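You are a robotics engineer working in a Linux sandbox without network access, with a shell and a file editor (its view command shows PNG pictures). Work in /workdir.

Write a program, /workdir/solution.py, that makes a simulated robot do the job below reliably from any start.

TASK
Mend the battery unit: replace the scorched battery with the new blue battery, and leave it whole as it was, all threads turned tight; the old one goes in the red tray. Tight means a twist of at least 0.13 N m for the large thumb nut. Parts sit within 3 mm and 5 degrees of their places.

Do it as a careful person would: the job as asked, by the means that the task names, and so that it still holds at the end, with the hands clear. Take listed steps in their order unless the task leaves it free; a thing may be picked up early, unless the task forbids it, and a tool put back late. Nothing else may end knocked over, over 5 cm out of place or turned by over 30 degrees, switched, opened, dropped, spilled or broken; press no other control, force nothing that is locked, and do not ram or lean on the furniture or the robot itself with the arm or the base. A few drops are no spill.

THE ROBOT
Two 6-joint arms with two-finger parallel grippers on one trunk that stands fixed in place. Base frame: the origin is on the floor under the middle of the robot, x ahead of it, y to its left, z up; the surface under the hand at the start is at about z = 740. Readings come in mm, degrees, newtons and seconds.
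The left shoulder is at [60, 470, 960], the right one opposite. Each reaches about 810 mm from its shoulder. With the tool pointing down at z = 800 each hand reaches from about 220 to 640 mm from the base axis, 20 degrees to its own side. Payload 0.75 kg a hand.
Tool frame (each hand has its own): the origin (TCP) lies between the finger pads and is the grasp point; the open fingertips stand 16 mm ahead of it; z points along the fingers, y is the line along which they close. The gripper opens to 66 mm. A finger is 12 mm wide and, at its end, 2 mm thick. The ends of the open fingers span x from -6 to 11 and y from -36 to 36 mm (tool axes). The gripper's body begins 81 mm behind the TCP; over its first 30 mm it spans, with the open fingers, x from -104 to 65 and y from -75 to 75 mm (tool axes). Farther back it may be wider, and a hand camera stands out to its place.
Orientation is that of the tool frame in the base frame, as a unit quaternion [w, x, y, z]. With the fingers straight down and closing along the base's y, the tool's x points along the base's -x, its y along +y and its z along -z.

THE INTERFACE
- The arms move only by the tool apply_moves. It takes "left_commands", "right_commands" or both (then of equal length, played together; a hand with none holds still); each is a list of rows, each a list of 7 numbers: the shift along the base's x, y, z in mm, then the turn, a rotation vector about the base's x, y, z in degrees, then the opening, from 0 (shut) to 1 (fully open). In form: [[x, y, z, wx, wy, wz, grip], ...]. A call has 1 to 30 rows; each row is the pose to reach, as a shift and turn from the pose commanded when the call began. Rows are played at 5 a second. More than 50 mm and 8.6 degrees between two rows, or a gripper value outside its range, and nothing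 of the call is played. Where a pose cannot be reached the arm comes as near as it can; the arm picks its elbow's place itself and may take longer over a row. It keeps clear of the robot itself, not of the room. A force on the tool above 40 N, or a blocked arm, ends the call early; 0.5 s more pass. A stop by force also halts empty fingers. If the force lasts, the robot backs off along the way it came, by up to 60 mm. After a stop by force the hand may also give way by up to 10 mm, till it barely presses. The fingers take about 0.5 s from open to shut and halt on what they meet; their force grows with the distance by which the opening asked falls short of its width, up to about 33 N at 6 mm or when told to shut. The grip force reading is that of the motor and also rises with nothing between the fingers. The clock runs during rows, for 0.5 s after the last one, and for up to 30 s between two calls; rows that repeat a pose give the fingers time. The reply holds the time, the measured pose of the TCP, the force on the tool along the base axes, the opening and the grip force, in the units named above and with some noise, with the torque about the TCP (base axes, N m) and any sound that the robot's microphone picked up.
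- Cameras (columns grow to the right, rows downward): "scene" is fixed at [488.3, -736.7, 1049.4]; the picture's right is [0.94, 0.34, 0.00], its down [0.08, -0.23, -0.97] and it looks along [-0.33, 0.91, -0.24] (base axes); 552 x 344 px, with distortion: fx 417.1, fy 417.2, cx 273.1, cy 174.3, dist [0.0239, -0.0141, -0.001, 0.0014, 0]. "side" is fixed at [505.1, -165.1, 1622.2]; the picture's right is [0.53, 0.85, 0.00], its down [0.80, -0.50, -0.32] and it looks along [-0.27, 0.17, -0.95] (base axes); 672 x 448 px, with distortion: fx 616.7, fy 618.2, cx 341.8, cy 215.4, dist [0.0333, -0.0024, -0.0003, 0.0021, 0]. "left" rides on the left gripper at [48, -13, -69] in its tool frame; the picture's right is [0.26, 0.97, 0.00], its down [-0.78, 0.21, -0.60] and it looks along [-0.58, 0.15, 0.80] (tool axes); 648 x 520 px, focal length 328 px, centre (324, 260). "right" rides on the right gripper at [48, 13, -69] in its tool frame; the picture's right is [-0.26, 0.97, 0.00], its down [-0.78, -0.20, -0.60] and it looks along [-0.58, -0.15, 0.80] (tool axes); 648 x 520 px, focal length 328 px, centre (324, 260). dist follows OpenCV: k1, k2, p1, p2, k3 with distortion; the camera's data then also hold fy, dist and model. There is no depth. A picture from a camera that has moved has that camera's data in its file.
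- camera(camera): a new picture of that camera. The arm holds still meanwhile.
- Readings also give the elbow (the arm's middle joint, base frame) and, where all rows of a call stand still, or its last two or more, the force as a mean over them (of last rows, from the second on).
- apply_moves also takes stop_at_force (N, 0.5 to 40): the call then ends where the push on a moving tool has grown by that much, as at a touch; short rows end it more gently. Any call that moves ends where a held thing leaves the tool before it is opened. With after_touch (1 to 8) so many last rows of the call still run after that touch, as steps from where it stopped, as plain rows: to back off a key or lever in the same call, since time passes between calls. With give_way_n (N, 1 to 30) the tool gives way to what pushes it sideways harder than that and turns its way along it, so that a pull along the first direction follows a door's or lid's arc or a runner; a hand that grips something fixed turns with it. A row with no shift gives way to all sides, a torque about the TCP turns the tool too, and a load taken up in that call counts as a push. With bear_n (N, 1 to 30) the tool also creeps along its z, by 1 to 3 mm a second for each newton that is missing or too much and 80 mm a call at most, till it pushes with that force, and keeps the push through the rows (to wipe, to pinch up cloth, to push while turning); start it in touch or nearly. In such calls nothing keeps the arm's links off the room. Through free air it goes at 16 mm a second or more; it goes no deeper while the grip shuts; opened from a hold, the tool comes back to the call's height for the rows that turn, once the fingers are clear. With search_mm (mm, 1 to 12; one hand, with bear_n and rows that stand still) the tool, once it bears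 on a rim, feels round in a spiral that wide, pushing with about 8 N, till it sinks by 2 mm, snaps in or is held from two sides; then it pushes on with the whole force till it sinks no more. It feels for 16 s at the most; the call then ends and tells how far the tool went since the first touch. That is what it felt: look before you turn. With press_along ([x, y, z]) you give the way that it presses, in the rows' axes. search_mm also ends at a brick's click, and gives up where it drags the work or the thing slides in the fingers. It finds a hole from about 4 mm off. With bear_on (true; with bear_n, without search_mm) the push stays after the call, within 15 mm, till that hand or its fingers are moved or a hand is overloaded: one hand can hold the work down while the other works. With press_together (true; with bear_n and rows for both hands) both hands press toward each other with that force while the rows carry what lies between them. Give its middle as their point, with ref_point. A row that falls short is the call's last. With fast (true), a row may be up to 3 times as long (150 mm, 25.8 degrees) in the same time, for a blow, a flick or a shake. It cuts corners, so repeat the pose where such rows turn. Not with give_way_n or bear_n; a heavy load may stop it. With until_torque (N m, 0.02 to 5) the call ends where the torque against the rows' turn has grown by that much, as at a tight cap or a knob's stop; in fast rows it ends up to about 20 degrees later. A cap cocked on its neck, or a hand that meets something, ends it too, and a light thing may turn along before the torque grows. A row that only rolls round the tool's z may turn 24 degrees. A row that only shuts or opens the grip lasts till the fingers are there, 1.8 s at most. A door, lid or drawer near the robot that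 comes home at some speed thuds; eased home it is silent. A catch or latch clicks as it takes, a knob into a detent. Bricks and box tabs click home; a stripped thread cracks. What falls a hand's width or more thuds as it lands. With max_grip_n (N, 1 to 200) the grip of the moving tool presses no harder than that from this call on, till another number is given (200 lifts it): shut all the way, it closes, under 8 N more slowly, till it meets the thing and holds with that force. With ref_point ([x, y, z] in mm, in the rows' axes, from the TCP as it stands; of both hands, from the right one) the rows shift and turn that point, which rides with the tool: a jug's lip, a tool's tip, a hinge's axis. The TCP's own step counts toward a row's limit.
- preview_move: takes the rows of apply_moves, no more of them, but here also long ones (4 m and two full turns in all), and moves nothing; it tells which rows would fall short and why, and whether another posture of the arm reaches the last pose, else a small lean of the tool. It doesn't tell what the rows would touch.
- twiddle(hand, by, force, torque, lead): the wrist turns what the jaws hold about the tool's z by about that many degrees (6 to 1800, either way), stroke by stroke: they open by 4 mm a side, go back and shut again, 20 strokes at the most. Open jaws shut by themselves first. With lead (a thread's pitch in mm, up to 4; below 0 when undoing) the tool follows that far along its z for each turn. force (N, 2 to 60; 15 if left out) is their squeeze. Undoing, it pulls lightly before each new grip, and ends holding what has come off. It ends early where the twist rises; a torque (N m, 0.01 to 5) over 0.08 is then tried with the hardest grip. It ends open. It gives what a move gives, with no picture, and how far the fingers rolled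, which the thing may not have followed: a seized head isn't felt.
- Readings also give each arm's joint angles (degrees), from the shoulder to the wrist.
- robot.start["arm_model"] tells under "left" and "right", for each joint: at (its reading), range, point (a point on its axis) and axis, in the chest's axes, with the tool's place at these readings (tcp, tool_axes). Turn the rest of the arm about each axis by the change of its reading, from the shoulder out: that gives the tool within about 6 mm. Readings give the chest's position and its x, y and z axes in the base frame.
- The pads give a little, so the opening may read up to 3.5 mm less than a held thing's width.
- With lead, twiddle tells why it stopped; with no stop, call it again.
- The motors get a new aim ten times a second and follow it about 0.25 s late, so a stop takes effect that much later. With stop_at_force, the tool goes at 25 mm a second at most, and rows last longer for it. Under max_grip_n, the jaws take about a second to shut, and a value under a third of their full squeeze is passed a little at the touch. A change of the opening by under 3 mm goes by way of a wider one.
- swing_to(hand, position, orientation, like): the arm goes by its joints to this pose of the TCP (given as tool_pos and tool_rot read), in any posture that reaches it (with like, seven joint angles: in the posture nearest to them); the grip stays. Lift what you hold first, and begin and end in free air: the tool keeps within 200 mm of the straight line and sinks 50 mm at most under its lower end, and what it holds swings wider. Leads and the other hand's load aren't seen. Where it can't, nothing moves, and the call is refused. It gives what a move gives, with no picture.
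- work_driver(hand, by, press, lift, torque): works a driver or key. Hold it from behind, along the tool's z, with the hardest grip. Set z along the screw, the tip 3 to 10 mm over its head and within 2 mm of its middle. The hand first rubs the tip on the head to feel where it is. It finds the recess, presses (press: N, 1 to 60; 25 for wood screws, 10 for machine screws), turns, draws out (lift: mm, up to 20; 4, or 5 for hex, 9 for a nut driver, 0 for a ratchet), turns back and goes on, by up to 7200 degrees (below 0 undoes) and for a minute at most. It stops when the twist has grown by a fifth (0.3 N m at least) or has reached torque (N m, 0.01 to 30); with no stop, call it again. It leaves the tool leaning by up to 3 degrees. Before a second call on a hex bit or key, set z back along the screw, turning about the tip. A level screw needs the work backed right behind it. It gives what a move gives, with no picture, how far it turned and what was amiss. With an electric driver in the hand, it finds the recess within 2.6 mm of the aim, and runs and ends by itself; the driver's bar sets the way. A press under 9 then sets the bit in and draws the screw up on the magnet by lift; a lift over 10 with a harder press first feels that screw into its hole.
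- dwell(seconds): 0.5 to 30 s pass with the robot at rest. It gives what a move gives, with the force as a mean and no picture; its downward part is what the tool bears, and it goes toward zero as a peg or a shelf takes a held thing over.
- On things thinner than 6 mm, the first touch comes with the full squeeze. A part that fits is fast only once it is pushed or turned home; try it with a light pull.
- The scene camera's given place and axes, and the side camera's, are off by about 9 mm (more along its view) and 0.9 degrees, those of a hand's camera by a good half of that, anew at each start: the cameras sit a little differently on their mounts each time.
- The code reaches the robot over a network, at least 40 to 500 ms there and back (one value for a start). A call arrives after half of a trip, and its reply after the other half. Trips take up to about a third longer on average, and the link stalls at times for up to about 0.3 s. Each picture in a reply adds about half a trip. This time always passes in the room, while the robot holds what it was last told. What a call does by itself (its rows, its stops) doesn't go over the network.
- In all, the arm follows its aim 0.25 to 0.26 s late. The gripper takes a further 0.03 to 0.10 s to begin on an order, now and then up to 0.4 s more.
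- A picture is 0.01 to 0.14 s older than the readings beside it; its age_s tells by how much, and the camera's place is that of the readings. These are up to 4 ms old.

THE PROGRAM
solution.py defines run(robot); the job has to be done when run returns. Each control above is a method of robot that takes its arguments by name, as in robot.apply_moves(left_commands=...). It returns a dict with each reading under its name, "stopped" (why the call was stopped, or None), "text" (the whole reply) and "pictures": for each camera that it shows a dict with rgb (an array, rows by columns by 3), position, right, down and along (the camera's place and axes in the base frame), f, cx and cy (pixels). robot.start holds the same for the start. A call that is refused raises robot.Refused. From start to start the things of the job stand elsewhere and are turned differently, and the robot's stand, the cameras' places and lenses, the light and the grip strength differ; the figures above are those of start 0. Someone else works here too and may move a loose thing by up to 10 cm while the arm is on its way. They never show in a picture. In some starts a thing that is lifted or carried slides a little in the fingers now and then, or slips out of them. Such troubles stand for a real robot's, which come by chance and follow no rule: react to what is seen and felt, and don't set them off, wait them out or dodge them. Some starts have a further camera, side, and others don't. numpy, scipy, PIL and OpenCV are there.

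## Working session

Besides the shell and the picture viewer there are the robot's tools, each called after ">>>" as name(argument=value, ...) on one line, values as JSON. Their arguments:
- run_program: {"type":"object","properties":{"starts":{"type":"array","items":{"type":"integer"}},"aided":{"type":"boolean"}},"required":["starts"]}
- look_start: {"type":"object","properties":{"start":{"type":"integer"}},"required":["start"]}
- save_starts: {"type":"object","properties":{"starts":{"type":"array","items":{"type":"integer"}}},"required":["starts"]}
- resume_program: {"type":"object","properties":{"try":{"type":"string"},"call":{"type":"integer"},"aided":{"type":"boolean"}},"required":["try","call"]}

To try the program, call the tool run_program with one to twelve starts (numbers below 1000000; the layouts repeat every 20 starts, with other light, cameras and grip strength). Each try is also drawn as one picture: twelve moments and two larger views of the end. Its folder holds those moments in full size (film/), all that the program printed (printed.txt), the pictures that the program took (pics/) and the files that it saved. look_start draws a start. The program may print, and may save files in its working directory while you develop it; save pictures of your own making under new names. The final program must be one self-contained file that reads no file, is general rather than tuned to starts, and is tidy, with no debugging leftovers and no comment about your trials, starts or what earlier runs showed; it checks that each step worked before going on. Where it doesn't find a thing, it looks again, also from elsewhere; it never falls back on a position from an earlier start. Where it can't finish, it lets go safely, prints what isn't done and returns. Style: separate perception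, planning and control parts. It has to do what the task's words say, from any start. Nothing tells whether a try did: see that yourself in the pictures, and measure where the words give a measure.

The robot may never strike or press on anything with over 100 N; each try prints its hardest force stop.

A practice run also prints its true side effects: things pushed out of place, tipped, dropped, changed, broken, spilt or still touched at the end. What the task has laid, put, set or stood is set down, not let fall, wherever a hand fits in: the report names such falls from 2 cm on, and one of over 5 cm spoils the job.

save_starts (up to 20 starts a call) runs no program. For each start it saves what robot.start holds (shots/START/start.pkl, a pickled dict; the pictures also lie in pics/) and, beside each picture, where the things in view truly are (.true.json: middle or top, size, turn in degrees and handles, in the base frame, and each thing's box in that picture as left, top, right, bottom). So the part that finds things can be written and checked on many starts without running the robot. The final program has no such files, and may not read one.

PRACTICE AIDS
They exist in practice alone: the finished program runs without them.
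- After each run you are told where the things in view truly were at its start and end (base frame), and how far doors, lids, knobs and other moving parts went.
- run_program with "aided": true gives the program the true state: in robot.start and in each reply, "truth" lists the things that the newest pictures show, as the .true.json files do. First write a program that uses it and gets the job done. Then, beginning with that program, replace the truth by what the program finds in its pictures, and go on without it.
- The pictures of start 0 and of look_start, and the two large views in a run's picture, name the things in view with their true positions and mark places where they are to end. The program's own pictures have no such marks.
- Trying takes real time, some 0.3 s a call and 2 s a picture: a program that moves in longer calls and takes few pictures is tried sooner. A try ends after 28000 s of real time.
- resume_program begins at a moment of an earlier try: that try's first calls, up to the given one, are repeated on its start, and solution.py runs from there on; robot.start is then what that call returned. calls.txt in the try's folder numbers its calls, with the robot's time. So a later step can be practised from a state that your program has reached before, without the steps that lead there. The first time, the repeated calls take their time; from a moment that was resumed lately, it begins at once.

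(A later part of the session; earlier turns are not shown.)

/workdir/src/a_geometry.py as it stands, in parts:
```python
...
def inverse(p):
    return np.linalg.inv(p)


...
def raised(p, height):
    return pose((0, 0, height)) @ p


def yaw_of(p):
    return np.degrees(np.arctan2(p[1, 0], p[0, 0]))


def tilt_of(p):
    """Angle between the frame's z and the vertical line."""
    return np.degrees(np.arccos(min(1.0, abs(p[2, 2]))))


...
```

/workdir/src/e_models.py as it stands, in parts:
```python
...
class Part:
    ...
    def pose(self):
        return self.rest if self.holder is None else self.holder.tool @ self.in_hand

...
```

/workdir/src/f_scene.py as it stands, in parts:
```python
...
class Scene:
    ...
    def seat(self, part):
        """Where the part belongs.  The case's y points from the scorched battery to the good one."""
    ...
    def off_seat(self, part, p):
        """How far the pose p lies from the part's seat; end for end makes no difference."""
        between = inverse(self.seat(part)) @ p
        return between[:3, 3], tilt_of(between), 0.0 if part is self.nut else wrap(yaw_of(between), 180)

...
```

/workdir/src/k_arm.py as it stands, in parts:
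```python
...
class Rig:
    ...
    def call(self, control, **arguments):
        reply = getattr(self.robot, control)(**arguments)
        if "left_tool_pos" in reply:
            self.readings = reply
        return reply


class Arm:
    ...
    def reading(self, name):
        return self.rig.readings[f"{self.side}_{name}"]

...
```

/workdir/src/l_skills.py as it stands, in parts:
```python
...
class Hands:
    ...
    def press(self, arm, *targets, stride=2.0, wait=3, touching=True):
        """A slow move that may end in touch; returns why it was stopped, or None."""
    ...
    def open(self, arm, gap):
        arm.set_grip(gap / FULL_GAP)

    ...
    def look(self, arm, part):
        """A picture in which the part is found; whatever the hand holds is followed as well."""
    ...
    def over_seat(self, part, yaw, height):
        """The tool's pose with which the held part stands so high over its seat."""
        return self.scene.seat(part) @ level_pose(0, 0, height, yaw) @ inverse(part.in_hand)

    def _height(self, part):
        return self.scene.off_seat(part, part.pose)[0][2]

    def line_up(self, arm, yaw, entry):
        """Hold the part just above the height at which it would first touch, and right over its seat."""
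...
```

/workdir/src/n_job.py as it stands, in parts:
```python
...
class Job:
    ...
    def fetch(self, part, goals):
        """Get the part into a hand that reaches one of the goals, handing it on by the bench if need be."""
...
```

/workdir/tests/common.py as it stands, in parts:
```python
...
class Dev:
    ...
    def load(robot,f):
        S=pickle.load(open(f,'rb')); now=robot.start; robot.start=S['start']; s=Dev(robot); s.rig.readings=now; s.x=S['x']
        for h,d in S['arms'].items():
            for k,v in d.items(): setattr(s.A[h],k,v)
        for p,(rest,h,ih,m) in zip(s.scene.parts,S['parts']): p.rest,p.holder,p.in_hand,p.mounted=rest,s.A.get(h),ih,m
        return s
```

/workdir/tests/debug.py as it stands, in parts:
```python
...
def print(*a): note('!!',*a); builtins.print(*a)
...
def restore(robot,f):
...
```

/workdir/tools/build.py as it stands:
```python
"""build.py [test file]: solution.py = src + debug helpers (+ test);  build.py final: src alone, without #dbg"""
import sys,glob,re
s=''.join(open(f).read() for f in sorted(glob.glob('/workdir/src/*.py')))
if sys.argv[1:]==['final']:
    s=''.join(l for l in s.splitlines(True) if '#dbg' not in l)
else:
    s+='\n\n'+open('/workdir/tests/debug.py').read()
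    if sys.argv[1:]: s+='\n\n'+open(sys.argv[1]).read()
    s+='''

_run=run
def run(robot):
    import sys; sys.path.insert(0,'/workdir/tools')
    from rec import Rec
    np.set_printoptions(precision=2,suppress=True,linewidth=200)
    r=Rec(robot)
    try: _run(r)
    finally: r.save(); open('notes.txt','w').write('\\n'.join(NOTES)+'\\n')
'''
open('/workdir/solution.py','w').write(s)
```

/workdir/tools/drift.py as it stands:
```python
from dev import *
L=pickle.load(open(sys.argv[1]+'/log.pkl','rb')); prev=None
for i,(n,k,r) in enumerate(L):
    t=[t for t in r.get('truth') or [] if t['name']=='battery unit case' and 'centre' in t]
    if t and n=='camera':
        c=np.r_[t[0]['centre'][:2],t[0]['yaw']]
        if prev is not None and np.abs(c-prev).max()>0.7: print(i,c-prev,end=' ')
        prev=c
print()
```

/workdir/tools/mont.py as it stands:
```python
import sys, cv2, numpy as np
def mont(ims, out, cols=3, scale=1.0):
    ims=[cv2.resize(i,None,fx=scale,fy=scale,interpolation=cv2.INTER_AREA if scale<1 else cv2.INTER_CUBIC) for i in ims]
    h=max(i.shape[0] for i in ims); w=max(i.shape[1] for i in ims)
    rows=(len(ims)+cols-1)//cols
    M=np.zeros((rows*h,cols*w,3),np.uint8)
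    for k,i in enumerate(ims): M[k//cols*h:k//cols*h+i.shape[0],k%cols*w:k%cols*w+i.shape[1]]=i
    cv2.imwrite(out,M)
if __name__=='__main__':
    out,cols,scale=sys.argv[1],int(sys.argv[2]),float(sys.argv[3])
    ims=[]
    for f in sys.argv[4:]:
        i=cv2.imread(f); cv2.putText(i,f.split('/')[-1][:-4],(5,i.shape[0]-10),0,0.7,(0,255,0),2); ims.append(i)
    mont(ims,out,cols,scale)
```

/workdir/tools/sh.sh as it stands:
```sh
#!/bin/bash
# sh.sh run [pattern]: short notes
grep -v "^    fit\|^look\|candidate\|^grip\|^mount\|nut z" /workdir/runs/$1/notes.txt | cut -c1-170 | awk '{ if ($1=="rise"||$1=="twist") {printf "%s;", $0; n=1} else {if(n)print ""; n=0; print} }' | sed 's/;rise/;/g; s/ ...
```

>>> run_program(starts=[1,4,19], aided=true)

```text
start 1: the program ran to its end; ended at 758 s after 383 calls; force stops 0; side effects: none; picture: runs/023_start1/film.png
truly, at the start (base frame, mm): blue battery middle [415.0, 44.0, 763.0], turned -90.0 degrees; blue battery middle [421.0, 207.0, 749.0], turned -166.0 degrees; yellow clamp bar middle [415.0, 10.0, 778.0], turned -90.0 degrees; large thumb nut middle [415.0, 10.0, 789.0], turned -90.0 degrees; scorched battery middle [415.0, -24.0, 763.0], turned -90.0 degrees; red tray top [360.0, -160.0, 744.0], turned -110.0 degrees; red tray middle [360.0, -160.0, 753.0], turned -110.0 degrees; battery unit case middle [415.0, 10.0, 765.0], turned -90.0 degrees; insulating tape middle [545.0, 90.0, 749.0], turned -90.0 degrees; steel parts dish middle [620.0, 200.0, 761.0], turned -90.0 degrees; tester's TEST key middle [574.0, 357.0, 764.0], slid to -0.0 (shut 0.0, open 2.0); cell tester's contact clip middle [565.0, 383.0, 770.0], turned to -0.0 degrees (shut 0.0, open 100.0); red plug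 middle [451.0, -360.0, 746.0], turned -90.0 degrees
truly, at the end (base frame, mm): blue battery middle [442.0, 50.0, 763.0], turned -146.0 degrees; blue battery middle [385.0, 12.0, 763.0], turned -146.0 degrees; yellow clamp bar middle [414.0, 30.0, 778.0], turned -146.0 degrees; large thumb nut middle [414.0, 31.0, 789.0], turned -1.0 degrees; scorched battery middle [362.0, -158.0, 753.0], turned -110.0 degrees; red tray top [360.0, -160.0, 744.0], turned -110.0 degrees; red lead middle [365.0, -410.0, 743.0]; red plug middle [451.0, -360.0, 746.0], turned -90.0 degrees; red tray middle [360.0, -160.0, 753.0], turned -110.0 degrees; red plug middle [451.0, -460.0, 746.0], turned -90.0 degrees; white plug middle [451.0, -512.0, 746.0], turned -90.0 degrees; cell tester's contact clip middle [565.0, 383.0, 770.0], turned to -0.0 degrees (shut 0.0, open 100.0); yellow plug middle [453.0, -564.0, 746.0], turned -90.0 degrees; cell tester middle [595.0, 380.0, 754.0], turned -96.0 degrees; battery unit case middle [414.0, 31.0, 765.0], turned -146.0 degrees; insulating tape middle [545.0, 90.0, 749.0], turned -90.0 degrees
truly, parts that move: tester's TEST key slides from 0 (shut) to 2 (open) mm: -0 at the start, -0 to -0 on the way, -0 at the end; cell tester's contact clip turns from 0 (shut) to 100 (open) degrees: -0 at the start, -0 to -0 on the way, -0 at the end
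Trying to turn the thumb nut tight: the wrist was stopped while it turned the thumb nut.
The thumb nut is tight at about 0.33 N m.
The battery unit is mended.

start 4: the program ran to its end; ended at 562 s after 301 calls; force stops 0; side effects: none; picture: runs/023_start4/film.png
truly, at the start (base frame, mm): blue battery middle [465.0, -6.0, 763.0], turned -90.0 degrees; blue battery middle [481.0, 212.0, 749.0], turned -57.0 degrees; yellow clamp bar middle [465.0, -40.0, 778.0], turned -90.0 degrees; large thumb nut middle [465.0, -40.0, 789.0], turned -90.0 degrees; scorched battery middle [465.0, -74.0, 763.0], turned -90.0 degrees; red tray top [470.0, -200.0, 744.0], turned -102.0 degrees; red tray middle [470.0, -200.0, 753.0], turned -102.0 degrees; battery unit case middle [465.0, -40.0, 765.0], turned -90.0 degrees; red plug middle [501.0, -410.0, 746.0], turned -90.0 degrees; red lead middle [415.0, -460.0, 743.0]; parts bin middle [690.0, -100.0, 802.0], turned -90.0 degrees; pencil middle [685.0, -245.0, 744.0], turned 8.0 degrees; insulating tape middle [595.0, 40.0, 749.0], turned -90.0 degrees; red plug middle [501.0, -510.0, 746.0], turned -90.0 degrees; steel parts dish middle [670.0, 150.0, 761.0], turned -90.0 degrees
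truly, at the end (base frame, mm): blue battery middle [466.0, -10.0, 763.0], turned -104.0 degrees; blue battery middle [450.0, -76.0, 763.0], turned -104.0 degrees; yellow clamp bar middle [458.0, -43.0, 778.0], turned -104.0 degrees; large thumb nut middle [457.0, -43.0, 789.0], turned -36.0 degrees; scorched battery middle [470.0, -199.0, 753.0], turned -103.0 degrees; red tray top [470.0, -200.0, 744.0], turned -102.0 degrees; red lead middle [415.0, -460.0, 743.0]; red plug middle [501.0, -410.0, 746.0], turned -90.0 degrees; red tray middle [470.0, -200.0, 753.0], turned -102.0 degrees; red plug middle [501.0, -510.0, 746.0], turned -90.0 degrees; cell tester's contact clip middle [615.0, 333.0, 770.0], turned to -0.0 degrees (shut 0.0, open 100.0); white plug middle [500.0, -562.0, 746.0], turned -90.0 degrees; tester's TEST key middle [625.0, 307.0, 764.0], slid to -0.0 (shut 0.0, open 2.0); battery unit case middle [457.0, -43.0, 765.0], turned -104.0 degrees; small circuit board middle [600.0, 470.0, 744.0], turned -83.0 degrees; cell tester middle [645.0, 330.0, 754.0], turned -96.0 degrees
truly, parts that move: cell tester's contact clip turns from 0 (shut) to 100 (open) degrees: -0 at the start, -0 to -0 on the way, -0 at the end; tester's TEST key slides from 0 (shut) to 2 (open) mm: -0 at the start, -0 to -0 on the way, -0 at the end
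The thumb nut is tight at about 0.47 N m.
The battery unit is mended.

start 19: the program ran to its end; ended at 656 s after 321 calls; force stops 0; side effects: none; picture: runs/023_start19/film.png
truly, at the start (base frame, mm): blue battery middle [415.0, 94.0, 763.0], turned -90.0 degrees; blue battery middle [301.0, 214.0, 749.0], turned -163.0 degrees; yellow clamp bar middle [415.0, 60.0, 778.0], turned -90.0 degrees; large thumb nut middle [415.0, 60.0, 789.0], turned -90.0 degrees; scorched battery middle [415.0, 26.0, 763.0], turned -90.0 degrees; red tray top [392.0, -107.0, 744.0], turned -84.0 degrees; red tray middle [392.0, -107.0, 753.0], turned -84.0 degrees; battery unit case middle [415.0, 60.0, 765.0], turned -90.0 degrees; red plug middle [451.0, -310.0, 746.0], turned -90.0 degrees; insulating tape middle [545.0, 140.0, 749.0], turned -90.0 degrees; parts bin middle [640.0, 0.0, 802.0], turned -90.0 degrees; pencil middle [635.0, -145.0, 744.0], turned 8.0 degrees; red lead middle [365.0, -360.0, 743.0]; tester's TEST key middle [575.0, 407.0, 764.0], slid to -0.0 (shut 0.0, open 2.0); cell tester's contact clip middle [565.0, 433.0, 770.0], turned to -0.0 degrees (shut 0.0, open 100.0); steel parts dish middle [620.0, 250.0, 761.0], turned -90.0 degrees
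truly, at the end (base frame, mm): blue battery middle [415.0, 94.0, 763.0], turned -94.0 degrees; blue battery middle [411.0, 26.0, 763.0], turned 86.0 degrees; yellow clamp bar middle [413.0, 60.0, 778.0], turned -94.0 degrees; large thumb nut middle [413.0, 60.0, 789.0], turned 38.0 degrees; scorched battery middle [393.0, -106.0, 753.0], turned -84.0 degrees; red tray top [392.0, -107.0, 744.0], turned -84.0 degrees; red lead middle [365.0, -360.0, 743.0]; red plug middle [451.0, -310.0, 746.0], turned -90.0 degrees; red plug middle [451.0, -410.0, 746.0], turned -90.0 degrees; white plug middle [450.0, -462.0, 746.0], turned -90.0 degrees; yellow plug middle [452.0, -514.0, 746.0], turned -90.0 degrees; red tray middle [392.0, -107.0, 753.0], turned -84.0 degrees; cell tester's contact clip middle [565.0, 433.0, 770.0], turned to -0.0 degrees (shut 0.0, open 100.0); tester's TEST key middle [575.0, 407.0, 764.0], slid to -0.0 (shut 0.0, open 2.0); battery unit case middle [413.0, 60.0, 765.0], turned -93.0 degrees; cell tester middle [595.0, 430.0, 754.0], turned -96.0 degrees
truly, parts that move: tester's TEST key slides from 0 (shut) to 2 (open) mm: -0 at the start, -0 to -0 on the way, -0 at the end; cell tester's contact clip turns from 0 (shut) to 100 (open) degrees: -0 at the start, -0 to -0 on the way, -0 at the end
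The thumb nut is tight at about 0.31 N m.
The battery unit is mended.
```

```bash
cd /workdir; for r in 023_start1 023_start4 023_start19; do echo "### $r"; tools/sh.sh $r | grep -v "^at \|^in hand\|^down\|^park" | cut -c1-900; (cd tools; python3 drift.py ../runs/$r); done
```

```text
### 023_start1
== look over the bench 0 call 0 t 0.00
== take off the thumb nut 0 call 17 t 26.00
rise 0.36; 0.71; 1.57; 2.49; 3.04; 3.74; 4.67;
pull 5.97
pull seen 6.00
== take off the clamp bar 0 call 93 t 186.80
== lay the scorched battery in the tray 0 call 109 t 220.70
fetch scorched battery right False 14 roll 127.00
== put in the new battery 0 call 129 t 265.70
fetch new battery left True 69 roll -39.00
fetch new battery right False 23 roll 39.00
line up [ 0.03  0.37  0.87 -0.08  0.12  0.1 ]
pass 9.60 ([-0.32 -0.74  4.61] 0.24 -0.00)
home 3.99 ([ 0.2  -0.37  4.63] 0.27 -0.36)
seated ([-0.03 -0.03 -0.3 ] 0.28 0.01)
== put on the clamp bar 0 call 169 t 354.10
fetch clamp bar left False 75 roll 132.00
line up [-0.75  0.45 -1.07 -0.39  0.59  0.15]
pass 17.00 ([ 1.1  -1.58 16.38] 0.10 0.16)
pass 17.00 ([ 0.79 -4.34 16.4 ] 0.88 0.08)
pass 17.00 ([ 2.07 -6.86 16.59] 1.49 0.10)
line up [0.1  0.12 2.1  0.11 0.07 0.15]
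pass 17.00 ([ 1.1  -0.82 16.65] 0.54 -0.17)
pass 17.00 ([ 1.4  -4.69 16.68] 1.33 -0.14)
pass 17.00 ([ 3.09 -9.34 16.99] 2.73 -0.32)
line up [-0.61  1.3  -2.45  0.33  0.27  0.09]
pass 17.00 ([-0.71  1.06  7.79] 0.68 -0.01)
pass 8.00 ([0.46 1.48 1.04] 0.37 0.11)
home 0.00 ([ 0.9   1.17 -0.16] 0.29 0.09)
seated ([0.2  0.65 0.44] 1.06 0.11)
== put on the thumb nut 0 call 221 t 464.00
fetch thumb nut left False 564 roll -34.00
line up [ 0.34 -0.22 -0.09  0.05 -0.1  -0.1 ]
on stud [-1.04  0.88  5.62]
pull 0.10
== turn the thumb nut tight 0 call 245 t 523.30
rise 4.84; 4.76; 4.41; 3.57; 2.79; 2.33; 1.64; 1.59; 1.26;
!! Trying to turn the thumb nut tight: the wrist was stopped while it turned the thumb nut.
== turn the thumb nut tight 1 call 324 t 676.40
rise 1.05; 153 0.28 0.30 22.60; 146 0.18 0.23 22.20; 140 0.13 0.15 21.10; 134 0.18 0.21 20.70; 128 0.18 0.24 20.70; 124 0.42 0.52 20.40; 1.35; 1.32; 152 0.32 0.34 21.80; 145 0.10 0.10 21.10; 139 0.13 0.10 20.40; 133 0.15 0.20 20.00; 128 0.25 0.20 19.60; 124 0.67 0.65 19.20; 1.52; 1.37; 153 0.37 0.41 22.20; 146 0.29 0.30 22.60; 1.01;
!! The thumb nut is tight at about 0.33 N m.
!! The battery unit is mended.
36 [-1.  1.  0.] 77 [ 0. -1.  0.] 122 [0. 1. 0.] 255 [ 0. -1.  0.] 279 [ 1. -1. -1.] 287 [-1.  0. -1.] 298 [ 0. -1. -2.] 306 [ 1.  1. -2.] 314 [  4.  10. -45.] 327 [-3.  7. -1.] 345 [-1.  2. -1.] 365 [ 0.  2. -2.] 381 [-1.  1. -1.] 
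### 023_start4
== look over the bench 0 call 0 t 0.00
== take off the thumb nut 0 call 17 t 23.90
rise 0.13; 0.79; 1.40; 2.29; 3.13; 3.91; 4.65;
pull 7.83
pull seen 7.82
== take off the clamp bar 0 call 94 t 172.30
== lay the scorched battery in the tray 0 call 110 t 200.40
fetch scorched battery right False 13 roll 134.00
== put in the new battery 0 call 128 t 233.20
fetch new battery left True 93 roll -116.00
fetch new battery right False 10 roll 123.00
line up [-0.1  -0.17  0.35 -0.14  0.1   0.21]
pass 9.60 ([0.24 0.41 5.06] 0.14 -0.25)
home 4.59 ([0.47 0.61 4.98] 0.21 0.05)
seated ([ 0.    0.12 -0.2 ] 0.27 0.17)
== put on the clamp bar 0 call 176 t 328.90
fetch clamp bar right False 84 roll -133.00
line up [ 1.18  0.68  1.63  0.11 -0.48 -0.17]
pass 17.00 ([-0.36 -0.45  8.9 ] 0.14 0.00)
pass 8.00 ([-0.66 -0.98  0.32] 0.32 -0.10)
home 0.00 ([ 0.1  -0.46 -0.21] 0.08 -0.10)
seated ([-0.09 -0.81 -0.44] 0.12 -0.06)
== put on the thumb nut 0 call 204 t 382.60
fetch thumb nut right False 566 roll 37.00
line up [ 0.64  0.42  3.01  0.13 -0.37 -0.12]
on stud [-0.71 -0.56  4.51]
pull 0.03
== turn the thumb nut tight 0 call 236 t 446.80
rise 4.74; 4.31; 3.71; 3.25; 2.50; 1.66; 1.18; 151 0.11 0.25 21.80; 144 0.05 0.11 20.70; 130 0.10 0.24 19.40; 126 0.47 0.50 19.00; 0.62;
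!! The thumb nut is tight at about 0.47 N m.
!! The battery unit is mended.
77 [-1.  0.  0.] 84 [1. 0. 0.] 176 [ 0. -1.  0.] 246 [ 0.  0. -1.] 262 [-1.  0.  0.] 286 [ -4.  -2. -10.] 298 [-3.  0. -3.] 
### 023_start19
== look over the bench 0 call 0 t 0.00
== take off the thumb nut 0 call 17 t 26.60
rise 0.20; 0.68; 1.60; 2.26; 2.95; 3.66; 4.31;
pull 1.49
rise 4.37;
pull 1.30
rise 4.63;
pull 6.63
pull seen 6.69
== take off the clamp bar 0 call 115 t 229.30
== lay the scorched battery in the tray 0 call 132 t 266.30
fetch scorched battery left True 71 roll -127.00
fetch scorched battery right False 15 roll 26.00
== put in the new battery 0 call 168 t 347.60
fetch new battery left False 19 roll -24.00
line up [-0.43 -0.34  0.57 -0.88  0.35  0.02]
pass 9.60 ([ 0.15 -0.47  3.63] 0.33 -0.08)
home 3.03 ([ 0.39 -0.64  3.46] 0.15 -0.08)
seated ([-0.06 -0.07 -0.07] 0.12 0.13)
== put on the clamp bar 0 call 198 t 408.60
fetch clamp bar left False 7 roll 4.00
line up [ 0.44  0.04 -0.34 -0.07  0.21  0.07]
pass 17.00 ([ 0.17 -0.48 11.21] 0.14 0.06)
pass 8.00 ([-0.25  0.08  1.2 ] 0.03 -0.00)
home 0.00 ([ 0.29 -0.38 -0.05] 0.28 -0.10)
seated ([ 0.01 -0.39  0.21] 0.33 0.04)
== put on the thumb nut 0 call 223 t 459.50
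fetch thumb nut left False 1 roll -33.00
line up [ 1.12 -1.29  1.44 -0.24 -0.33 -0.11]
line up [ 0.41 -0.6   0.57 -0.14 -0.23  0.08]
on stud [ 0.28 -1.14  4.69]
pull 0.18
== turn the thumb nut tight 0 call 259 t 534.40
rise 4.88; 4.32; 3.80; 3.37; 2.65; 1.89; 1.41; 152 0.30 0.29 21.60; 146 0.31 0.35 21.80; 0.82;
!! The thumb nut is tight at about 0.31 N m.
!! The battery unit is mended.
143 [0. 1. 0.] 198 [ 0. -1.  0.] 269 [ 0.  1. -1.] 277 [-1. -1. -1.] 301 [-1.  0.  0.] 309 [ 0.  0. -1.] 
```

```bash
cd /workdir; python3 - <<'E'
import sys; sys.path.insert(0,'tools')
from dev import *
for run,a in (('023_start1',245),('023_start4',236),('023_start19',259)):
    L=pickle.load(open('runs/%s/log.pkl'%run,'rb')); print(run)
    for i,(n,k,r) in enumerate(L):
        if n=='camera' and (i>=a or i==24):
            T={t['name']:t for t in r['truth'] if 'centre' in t}
            print('  ',i,*[(T[k]['centre'],T[k]['yaw'],T[k]['tilt']) for k in ('large thumb nut','yellow clamp bar','battery unit case') if k in T])
E
grep -A3 "^look" runs/023_start4/notes.txt | tail -32 | cut -c1-150
```

```text
023_start1
   24 ([415.0, 10.0, 789.0], -90.0, 0) ([415.0, 10.0, 778.0], -90.0, 0) ([415.0, 10.0, 765.0], -90.0, 0)
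   246 ([414.0, 11.0, 793.0], -178.0, 0) ([415.0, 10.0, 778.0], -90.0, 0) ([414.0, 11.0, 765.0], -90.0, 0)
   255 ([414.0, 10.0, 792.0], -148.0, 0) ([415.0, 10.0, 778.0], -90.0, 0) ([414.0, 10.0, 765.0], -90.0, 0)
   263 ([414.0, 10.0, 792.0], -106.0, 0) ([415.0, 10.0, 778.0], -90.0, 0) ([414.0, 10.0, 765.0], -90.0, 0)
   271 ([414.0, 10.0, 791.0], -62.0, 0) ([415.0, 10.0, 778.0], -90.0, 0) ([414.0, 10.0, 765.0], -90.0, 0)
   279 ([415.0, 9.0, 790.0], -16.0, 0) ([415.0, 8.0, 778.0], -91.0, 0) ([415.0, 9.0, 765.0], -91.0, 0)
   287 ([414.0, 9.0, 789.0], 28.0, 0) ([414.0, 8.0, 778.0], -92.0, 0) ([414.0, 9.0, 765.0], -92.0, 0)
   298 ([414.0, 8.0, 789.0], 87.0, 0) ([414.0, 7.0, 778.0], -94.0, 0) ([414.0, 8.0, 765.0], -94.0, 0)
   306 ([415.0, 9.0, 789.0], 81.0, 0) ([416.0, 8.0, 778.0], -96.0, 0) ([415.0, 9.0, 765.0], -96.0, 0)
   314 ([419.0, 19.0, 789.0], 5.0, 0) ([419.0, 18.0, 778.0], -141.0, 0) ([419.0, 19.0, 765.0], -141.0, 0)
   327 ([416.0, 26.0, 789.0], 5.0, 0) ([416.0, 26.0, 778.0], -142.0, 0) ([416.0, 26.0, 765.0], -142.0, 0)
   330 ([416.0, 26.0, 789.0], 5.0, 0) ([416.0, 26.0, 778.0], -142.0, 0) ([416.0, 26.0, 765.0], -142.0, 0)
   345 ([415.0, 28.0, 789.0], 3.0, 0) ([415.0, 27.0, 778.0], -143.0, 0) ([415.0, 28.0, 765.0], -143.0, 0)
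   349 ([415.0, 28.0, 789.0], 3.0, 0) ([415.0, 27.0, 778.0], -143.0, 0) ([415.0, 28.0, 765.0], -143.0, 0)
   365 ([415.0, 30.0, 789.0], 0.0, 0) ([414.0, 29.0, 778.0], -145.0, 0) ([415.0, 30.0, 765.0], -145.0, 0)
   369 ([415.0, 30.0, 789.0], 0.0, 0) ([414.0, 29.0, 778.0], -145.0, 0) ([415.0, 30.0, 765.0], -145.0, 0)
   381 ([414.0, 31.0, 789.0], -1.0, 0) ([414.0, 30.0, 778.0], -146.0, 0) ([414.0, 31.0, 765.0], -146.0, 0)
023_start4
   237 ([465.0, -41.0, 793.0], 82.0, 0) ([465.0, -40.0, 778.0], -90.0, 0) ([465.0, -41.0, 765.0], -90.0, 0)
   246 ([465.0, -41.0, 792.0], 124.0, 0) ([465.0, -40.0, 778.0], -91.0, 0) ([465.0, -41.0, 765.0], -91.0, 0)
   254 ([465.0, -41.0, 792.0], 167.0, 0) ([465.0, -41.0, 778.0], -91.0, 0) ([465.0, -41.0, 765.0], -91.0, 0)
   262 ([464.0, -41.0, 791.0], -154.0, 0) ([465.0, -41.0, 778.0], -91.0, 0) ([464.0, -41.0, 765.0], -91.0, 0)
   270 ([464.0, -41.0, 790.0], -123.0, 0) ([465.0, -41.0, 778.0], -91.0, 0) ([464.0, -41.0, 765.0], -91.0, 0)
   278 ([464.0, -41.0, 789.0], -97.0, 0) ([465.0, -41.0, 778.0], -91.0, 0) ([464.0, -41.0, 765.0], -91.0, 0)
   286 ([460.0, -43.0, 789.0], -32.0, 0) ([461.0, -43.0, 778.0], -101.0, 0) ([460.0, -43.0, 765.0], -101.0, 0)
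   298 ([457.0, -43.0, 789.0], -36.0, 0) ([458.0, -43.0, 778.0], -104.0, 0) ([457.0, -43.0, 765.0], -104.0, 0)
023_start19
   24 ([415.0, 60.0, 789.0], -90.0, 0) ([415.0, 60.0, 778.0], -90.0, 0) ([415.0, 60.0, 765.0], -90.0, 0)
   260 ([415.0, 60.0, 793.0], 122.0, 0) ([416.0, 60.0, 778.0], -90.0, 0) ([415.0, 60.0, 765.0], -90.0, 0)
   269 ([415.0, 61.0, 792.0], 164.0, 0) ([415.0, 60.0, 778.0], -91.0, 0) ([415.0, 61.0, 765.0], -91.0, 0)
   277 ([414.0, 60.0, 792.0], -151.0, 0) ([414.0, 60.0, 778.0], -92.0, 0) ([414.0, 60.0, 765.0], -92.0, 0)
   285 ([414.0, 60.0, 791.0], -106.0, 0) ([414.0, 60.0, 778.0], -92.0, 0) ([414.0, 60.0, 765.0], -92.0, 0)
   293 ([414.0, 60.0, 790.0], -62.0, 0) ([414.0, 60.0, 778.0], -92.0, 0) ([414.0, 60.0, 765.0], -92.0, 0)
   301 ([413.0, 60.0, 789.0], -29.0, 0) ([414.0, 60.0, 778.0], -92.0, 0) ([413.0, 60.0, 765.0], -92.0, 0)
   309 ([413.0, 60.0, 789.0], 39.0, 0) ([414.0, 60.0, 778.0], -93.0, 0) ([413.0, 60.0, 765.0], -93.0, 0)
   319 ([413.0, 60.0, 789.0], 38.0, 0) ([413.0, 60.0, 778.0], -94.0, 0) ([413.0, 60.0, 765.0], -93.0, 0)
    fit thumb nut 0.69 44 [ 0.04 -0.08 -0.42  0.02 -0.01 -0.  ] [0.29 0.15 0.57] 0.37
rise 4.31
--
look right case call 254
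    fit case 0.91 354 [-0.3  -0.4  -0.33 -0.04  0.06 -0.15] [0.09 0.08 0.17] 0.96
    fit thumb nut 0.80 51 [ 0.04  0.03 -0.61 -0.01 -0.01  0.  ] [0.29 0.14 0.58] 0.42
rise 3.71
--
look right case call 262
    fit case 0.85 332 [-0.81 -0.25  0.01 -0.03  0.16  0.  ] [0.08 0.07 0.15] 0.84
    fit thumb nut 0.75 48 [ 0.07 -0.   -0.45 -0.01  0.    0.  ] [0.29 0.16 0.6 ] 0.35
rise 3.25
--
look right case call 270
    fit case 0.86 322 [ 0.3   0.1  -0.18  0.04  0.06  0.05] [0.08 0.07 0.14] 0.62
    fit thumb nut 0.81 52 [ 0.07 -0.01 -0.75  0.   -0.    0.  ] [0.3  0.15 0.59] 0.53
rise 2.50
--
look right case call 278
    fit case 0.84 320 [-0.37  0.06 -0.02 -0.04  0.18 -0.08] [0.08 0.07 0.14] 0.76
    fit thumb nut 0.73 47 [ 0.03  0.14 -0.84 -0.03 -0.01  0.  ] [0.28 0.13 0.56] 0.68
rise 1.66
--
look right case call 286
    fit case 0.88 325 [-3.69 -1.64  0.02 -0.06  0.1  -9.76] [0.09 0.09 0.18] 9.96
   candidate case [465.04 -36.67 740.  ] -1.19
    fit case 0.91 340 [-3.83 -1.62 -0.21  0.16  0.15 -9.93] [0.1  0.09 0.2 ] 1.28
--
look right case call 298
    fit case 0.85 295 [-3.06 -1.25  0.31 -0.01  0.18 -3.21] [0.07 0.08 0.12] 3.73
    fit thumb nut 0.73 47 [ 0.08 -0.36 -0.56  0.07  0.04 -0.01] [0.3  0.18 0.55] 1.04
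rise 0.62
```

```bash
cd /workdir; python3 - <<'E'
import sys; sys.path.insert(0,'tools')
from dev import *
for run in ('023_start1','023_start4','023_start19'):
    L=pickle.load(open('runs/%s/log.pkl'%run,'rb'))
    for i,(n,k,r) in enumerate(L):
        t=r.get('text','')
        if r.get('stopped') or 'sound' in t.lower(): print(run,i,n,r.get('stopped'),[l for l in t.splitlines() if 'sound' in l.lower()])
print(L[100][2]['text'][:900]); print(L[100][2].keys())
E
cat > tests/s1.py <<'E'
def run(robot):
    job=restore(robot,'/workdir/runs/023_start1/snap_169.pkl'); h=job.hands; sc=job.scene; part=sc.bar
    move=job.fetch(part,job.planner.seat(part)); arm=move.arm
    yaw=180.0*round(yaw_of(inverse(sc.seat(part))@move.goal)/180)
    for d,force,w in (((2,0),4,4),((0,-2),4,4),((-2,1.5),4,4),((1,2.5),8,4),((-1,-1),2,3),((2.5,-2),2,5)):
        h.line_up(arm,yaw,17)
        h.press(arm,sc.seat(part)@pose((*d,0))@inverse(sc.seat(part))@h.over_seat(part,yaw,16))
        print('before',d,sc.off_seat(part,part.pose))
        t0=h.rig.readings['time_s']
        r=h.rig.call('apply_moves',**{arm.side+'_commands':[[0,0,0,0,0,0,0]]*3},bear_n=force,search_mm=w)
        print('  ',round(r['time_s']-t0,1),r['stopped'],'|',[l for l in r['text'].splitlines() if not l.startswith(('left','right','chest','time','truth'))][:3])
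        arm.aim,arm.lead=arm.joints+arm.sag,np.zeros(6)
        print('   after',sc.off_seat(part,part.pose),arm.reading('wrist_force'))
        s=h.look(arm,sc.case); print('   seen',sc.off_seat(part,part.pose),part.in_hand[:3,3],tilt_of(part.in_hand),[(t['centre'],t['yaw']) for t in h.rig.robot.log[-1][2]['truth'] if 'case' in t['name'] or 'clamp' in t['name']])
        h.press(arm,raised(arm.tool,26-h._height(part)),stride=3)
E
python3 tools/build.py tests/s1.py
```

```text
023_start1 302 apply_moves stopped in row 6 (left hand): the held thing left the tool; the commanded pose is now the measured one []
023_start1 310 apply_moves stopped in row 12 (left hand): the held thing left the tool; the commanded pose is now the measured one []
023_start1 324 apply_moves stopped in row 1 (left hand): the held thing left the tool; the commanded pose is now the measured one []
time_s: 198.0
left_tool_pos: [414.8, 56.8, 806.1]
left_tool_rot: [0.014, 0.957, -0.29, 0.011]
left_wrist_force: [1.5, -1.4, 3.7]
left_mean force: [1.87, -1.61, 4.12]
left_ft_torque: [0.18, 0.24, 0.03]
left_finger_gap: 43.7
left_gripper_force: 0.1
left_joint angles: [49.1, 47.2, 0.0, 65.2, 0.6, 65.6, -164.9]
left_elbow: [230.1, 273.0, 1120.2]
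right_tool_pos: [299.0, -330.7, 995.9]
right_tool_rot: [-0.005, -0.001, 1.0, -0.003]
right_wrist_force: [1.0, -0.3, 0.4]
right_mean force: [0.37, 0.14, -0.21]
right_ft_torque: [-0.01, -0.03, 0.02]
right_finger_gap: 66.0
right_gripper_force: 0.0
right_joint angles: [30.2, -13.5, 0.0, 117.0, 0.0, 77.3, 30.1]
right_elbow: [49.0, -476.1, 1266.1]
left joints allow a turn about the tool's z of: [10.0, -340.0]
chest position: [-0.1, 0.1, 959.9]
chest axes: [[1.0, 0.0, 0.0], [0.0, 1.0, 0.0], [0.0, 0.0, 1.0]]
dict_keys(['stopped', 'text', 'time_s', 'left_tool_pos', 'left_tool_rot', 'left_wrist_force', 'left_mean force', 'left_ft_torque', 'left_finger_gap', 'left_gripper_force', 'left_joint angles', 'left_elbow', 'right_tool_pos', 'right_tool_rot', 'right_wrist_force', 'right_mean force', 'right_ft_torque', 'right_finger_gap', 'right_gripper_force', 'right_joint angles', 'right_elbow', "left joints allow a turn about the tool's z of", 'chest position', 'chest axes', 'truth', 'pictures'])
```

>>> resume_program(try="023_start1", call=169, aided=true)

```text
start 1: the program ran to its end; ended at 577 s after 91 calls; force stops 0; side effects: bu bar is still touched; picture: runs/024_start1/film.png
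truly, at the start (base frame, mm): blue battery middle [415.0, 44.0, 763.0], turned -90.0 degrees; blue battery middle [421.0, 207.0, 749.0], turned -166.0 degrees; yellow clamp bar middle [415.0, 10.0, 778.0], turned -90.0 degrees; large thumb nut middle [415.0, 10.0, 789.0], turned -90.0 degrees; scorched battery middle [415.0, -24.0, 763.0], turned -90.0 degrees; red tray top [360.0, -160.0, 744.0], turned -110.0 degrees; red tray middle [360.0, -160.0, 753.0], turned -110.0 degrees; battery unit case middle [415.0, 10.0, 765.0], turned -90.0 degrees; insulating tape middle [545.0, 90.0, 749.0], turned -90.0 degrees; steel parts dish middle [620.0, 200.0, 761.0], turned -90.0 degrees; tester's TEST key middle [574.0, 357.0, 764.0], slid to -0.0 (shut 0.0, open 2.0); cell tester's contact clip middle [565.0, 383.0, 770.0], turned to -0.0 degrees (shut 0.0, open 100.0); red plug middle [451.0, -360.0, 746.0], turned -90.0 degrees
truly, at the end (base frame, mm): blue battery middle [413.0, 45.0, 763.0], turned -90.0 degrees; blue battery middle [413.0, -24.0, 763.0], turned -90.0 degrees; yellow clamp bar middle [412.0, 12.0, 798.0], turned -90.0 degrees; large thumb nut middle [311.0, 86.0, 746.0], turned -48.0 degrees; scorched battery middle [362.0, -158.0, 753.0], turned -110.0 degrees; red tray top [360.0, -160.0, 744.0], turned -110.0 degrees; battery unit case middle [413.0, 11.0, 765.0], turned -90.0 degrees; insulating tape middle [545.0, 90.0, 749.0], turned -90.0 degrees; red tray middle [360.0, -160.0, 753.0], turned -110.0 degrees; parts bin middle [640.0, -50.0, 802.0], turned -90.0 degrees; red lead middle [365.0, -410.0, 743.0]; steel parts dish middle [620.0, 200.0, 761.0], turned -90.0 degrees; red plug middle [451.0, -360.0, 746.0], turned -90.0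 degrees; used adapter board middle [695.0, -35.0, 748.0], turned -104.0 degrees; pencil middle [635.0, -195.0, 744.0], turned 8.0 degrees; red plug middle [451.0, -460.0, 746.0], turned -90.0 degrees
truly, parts that move: tester's TEST key slides from 0 (shut) to 2 (open) mm: -0 at the start, -0 to -0 on the way, -0 at the end; cell tester's contact clip turns from 0 (shut) to 100 (open) degrees: -0 at the start, -0 to -0 on the way, -0 at the end
opped in row 3 (left hand): it sank and bears again, or is held from two sides; the commanded pose is now the measured one']
   after (array([-0.06,  0.91,  0.07]), np.float64(0.397513579751815), np.float64(0.012875295176215218)) [-2.7, 3.3, 2.4]
   seen (array([-0.15,  1.04, -0.08]), np.float64(0.6451957350581263), np.float64(-0.2100579631781727)) [ 2.63  0.02 11.76] 0.7262559884365511 [([413.0, 11.0, 778.0], -90.0), ([412.0, 12.0, 765.0], -90.0)]
before (1, 2.5) (array([-0.68,  2.26, 12.78]), np.float64(0.12376722705206343), np.float64(-0.08679674100041268))
   5.1 stopped in row 3 (left hand): it sank and bears again, or is held from two sides; the commanded pose is now the measured one | ['the left tool went since the first touch: [0.4, -0.5, -5.8]', 'stopped in row 3 (left hand): it sank and bears again, or is held from two sides; the commanded pose is now the measured one']
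   after (array([0.82, 0.25, 0.  ]), np.float64(0.8877666131246591), np.float64(-0.05174836677628036)) [-1.2, 0.6, 1.8]
   seen (array([ 0.29,  0.95, -0.17]), np.float64(0.8802808000471688), np.float64(-0.03228000446937074)) [ 2.64  0.01 11.75] 0.719288564346483 [([414.0, 10.0, 778.0], -90.0), ([413.0, 11.0, 765.0], -90.0)]
before (-1, -1) (array([ 0.11, -1.4 , 18.59]), np.float64(0.10446602763551978), np.float64(0.1470043729178343))
   19.3 None | ['the left tool went since the first touch: [-3.3, 0.9, 0.0]']
   after (array([ 0.25, -4.75, 16.63]), np.float64(1.8949320326287529), np.float64(-0.3869011781114011)) [-12.3, 15.7, 6.3]
   seen (array([-0.07, -4.77, 16.61]), np.float64(1.7608137201149892), np.float64(-0.4611634877019526)) [ 2.67  0.02 11.81] 0.7674701260592974 [([413.0, 5.0, 795.0], -91.0), ([413.0, 11.0, 765.0], -90.0)]
before (2.5, -2) (array([0.21, 0.82, 3.47]), np.float64(1.3401060352770962), np.float64(0.1413461759493373))
   8.4 stopped in row 3 (left hand): it sank and bears again, or is held from two sides; the commanded pose is now the measured one | ['the left tool went since the first touch: [0.0, -0.2, -1.7]', 'stopped in row 3 (left hand): it sank and bears again, or is held from two sides; the commanded pose is now the measured one']
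   after (array([0.2 , 0.8 , 0.62]), np.float64(1.6216857608736899), np.float64(-0.009586897018252216)) [-9.5, 11.8, 0.6]
   seen (array([0.28, 0.75, 0.32]), np.float64(0.6522956351774831), np.float64(-0.058763409806928735)) [ 2.84 -0.02 11.61] 1.4631686103611516 [([414.0, 10.0, 778.0], -90.0), ([413.0, 11.0, 765.0], -90.0)]
```

```bash
cd /workdir; ls; wc -l src/*.py; cat runs/024_start1/printed.txt | head -50
```

```text
pics
runs
shots
solution.py
src
start0
tests
tools
view
  115 src/a_geometry.py
   40 src/b_shapes.py
  201 src/c_view.py
  122 src/d_fit.py
  165 src/e_models.py
  367 src/f_scene.py
  137 src/h_plan.py
  267 src/k_arm.py
  306 src/l_skills.py
  148 src/m_thread.py
  129 src/n_job.py
 1997 total
before (2, 0) (array([ 2.29, -1.92, 22.31]), np.float64(0.32128958443421873), np.float64(-0.002360813130621864))
   17.9 None | ['the left tool went since the first touch: [1.6, 2.0, 0.1]']
   after (array([ 5.3 , -1.92, 16.56]), np.float64(2.150748351497914), np.float64(-1.5300086252268699)) [-13.4, 13.9, 6.1]
   seen (array([ 4.99, -2.14, 16.6 ]), np.float64(2.0515307289303286), np.float64(-1.5402574070314614)) [ 2.77  0.02 12.01] 0.5913760414472949 [([420.0, 7.0, 795.0], -92.0), ([414.0, 11.0, 765.0], -90.0)]
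before (0, -2) (array([ 5.06,  2.56, 16.6 ]), np.float64(0.20382983781053746), np.float64(0.8052953951604991))
   15.2 stopped in row 3 (left hand): it sank and bears again, or is held from two sides; the commanded pose is now the measured one | ['the left tool went since the first touch: [-7.6, -0.2, -12.3]', 'stopped in row 3 (left hand): it sank and bears again, or is held from two sides; the commanded pose is now the measured one']
   after (array([-2.38,  2.53,  4.17]), np.float64(0.5295039824517233), np.float64(1.4517067780998474)) [-6.8, 7.8, -1.0]
   seen (array([-1.09,  1.93,  4.13]), np.float64(1.8563564317777215), np.float64(1.131225390109961)) [ 2.74  0.01 11.8 ] 1.0536285052226229 [([412.0, 11.0, 782.0], -89.0), ([413.0, 11.0, 765.0], -90.0)]
before (-2, 1.5) (array([-1.71,  2.93, 16.01]), np.float64(0.198080377726094), np.float64(-0.09629087225587796))
   6.0 stopped in row 3 (left hand): it sank and bears again, or is held from two sides; the commanded pose is now the measured one | ['the left tool went since the first touch: [-0.8, 0.4, -15.5]', 'stopped in row 3 (left hand): it sank and bears again, or is held from two sides; the commanded pose is now the measured one']
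   after (array([-0.06,  0.91,  0.07]), np.float64(0.397513579751815), np.float64(0.012875295176215218)) [-2.7, 3.3, 2.4]
   seen (array([-0.15,  1.04, -0.08]), np.float64(0.6451957350581263), np.float64(-0.2100579631781727)) [ 2.63  0.02 11.76] 0.7262559884365511 [([413.0, 11.0, 778.0], -90.0), ([412.0, 12.0, 765.0], -90.0)]
before (1, 2.5) (array([-0.68,  2.26, 12.78]), np.float64(0.12376722705206343), np.float64(-0.08679674100041268))
   5.1 stopped in row 3 (left hand): it sank and bears again, or is held from two sides; the commanded pose is now the measured one | ['the left tool went since the first touch: [0.4, -0.5, -5.8]', 'stopped in row 3 (left hand): it sank and bears again, or is held from two sides; the commanded pose is now the measured one']
   after (array([0.82, 0.25, 0.  ]), np.float64(0.8877666131246591), np.float64(-0.05174836677628036)) [-1.2, 0.6, 1.8]
   seen (array([ 0.29,  0.95, -0.17]), np.float64(0.8802808000471688), np.float64(-0.03228000446937074)) [ 2.64  0.01 11.75] 0.719288564346483 [([414.0, 10.0, 778.0], -90.0), ([413.0, 11.0, 765.0], -90.0)]
before (-1, -1) (array([ 0.11, -1.4 , 18.59]), np.float64(0.10446602763551978), np.float64(0.1470043729178343))
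   19.3 None | ['the left tool went since the first touch: [-3.3, 0.9, 0.0]']
   after (array([ 0.25, -4.75, 16.63]), np.float64(1.8949320326287529), np.float64(-0.3869011781114011)) [-12.3, 15.7, 6.3]
   seen (array([-0.07, -4.77, 16.61]), np.float64(1.7608137201149892), np.float64(-0.4611634877019526)) [ 2.67  0.02 11.81] 0.7674701260592974 [([413.0, 5.0, 795.0], -91.0), ([413.0, 11.0, 765.0], -90.0)]
before (2.5, -2) (array([0.21, 0.82, 3.47]), np.float64(1.3401060352770962), np.float64(0.1413461759493373))
   8.4 stopped in row 3 (left hand): it sank and bears again, or is held from two sides; the commanded pose is now the measured one | ['the left tool went since the first touch: [0.0, -0.2, -1.7]', 'stopped in row 3 (left hand): it sank and bears again, or is held from two sides; the commanded pose is now the measured one']
   after (array([0.2 , 0.8 , 0.62]), np.float64(1.6216857608736899), np.float64(-0.009586897018252216)) [-9.5, 11.8, 0.6]
   seen (array([0.28, 0.75, 0.32]), np.float64(0.6522956351774831), np.float64(-0.058763409806928735)) [ 2.84 -0.02 11.61] 1.4631686103611516 [([414.0, 10.0, 778.0], -90.0), ([413.0, 11.0, 765.0], -90.0)]
```

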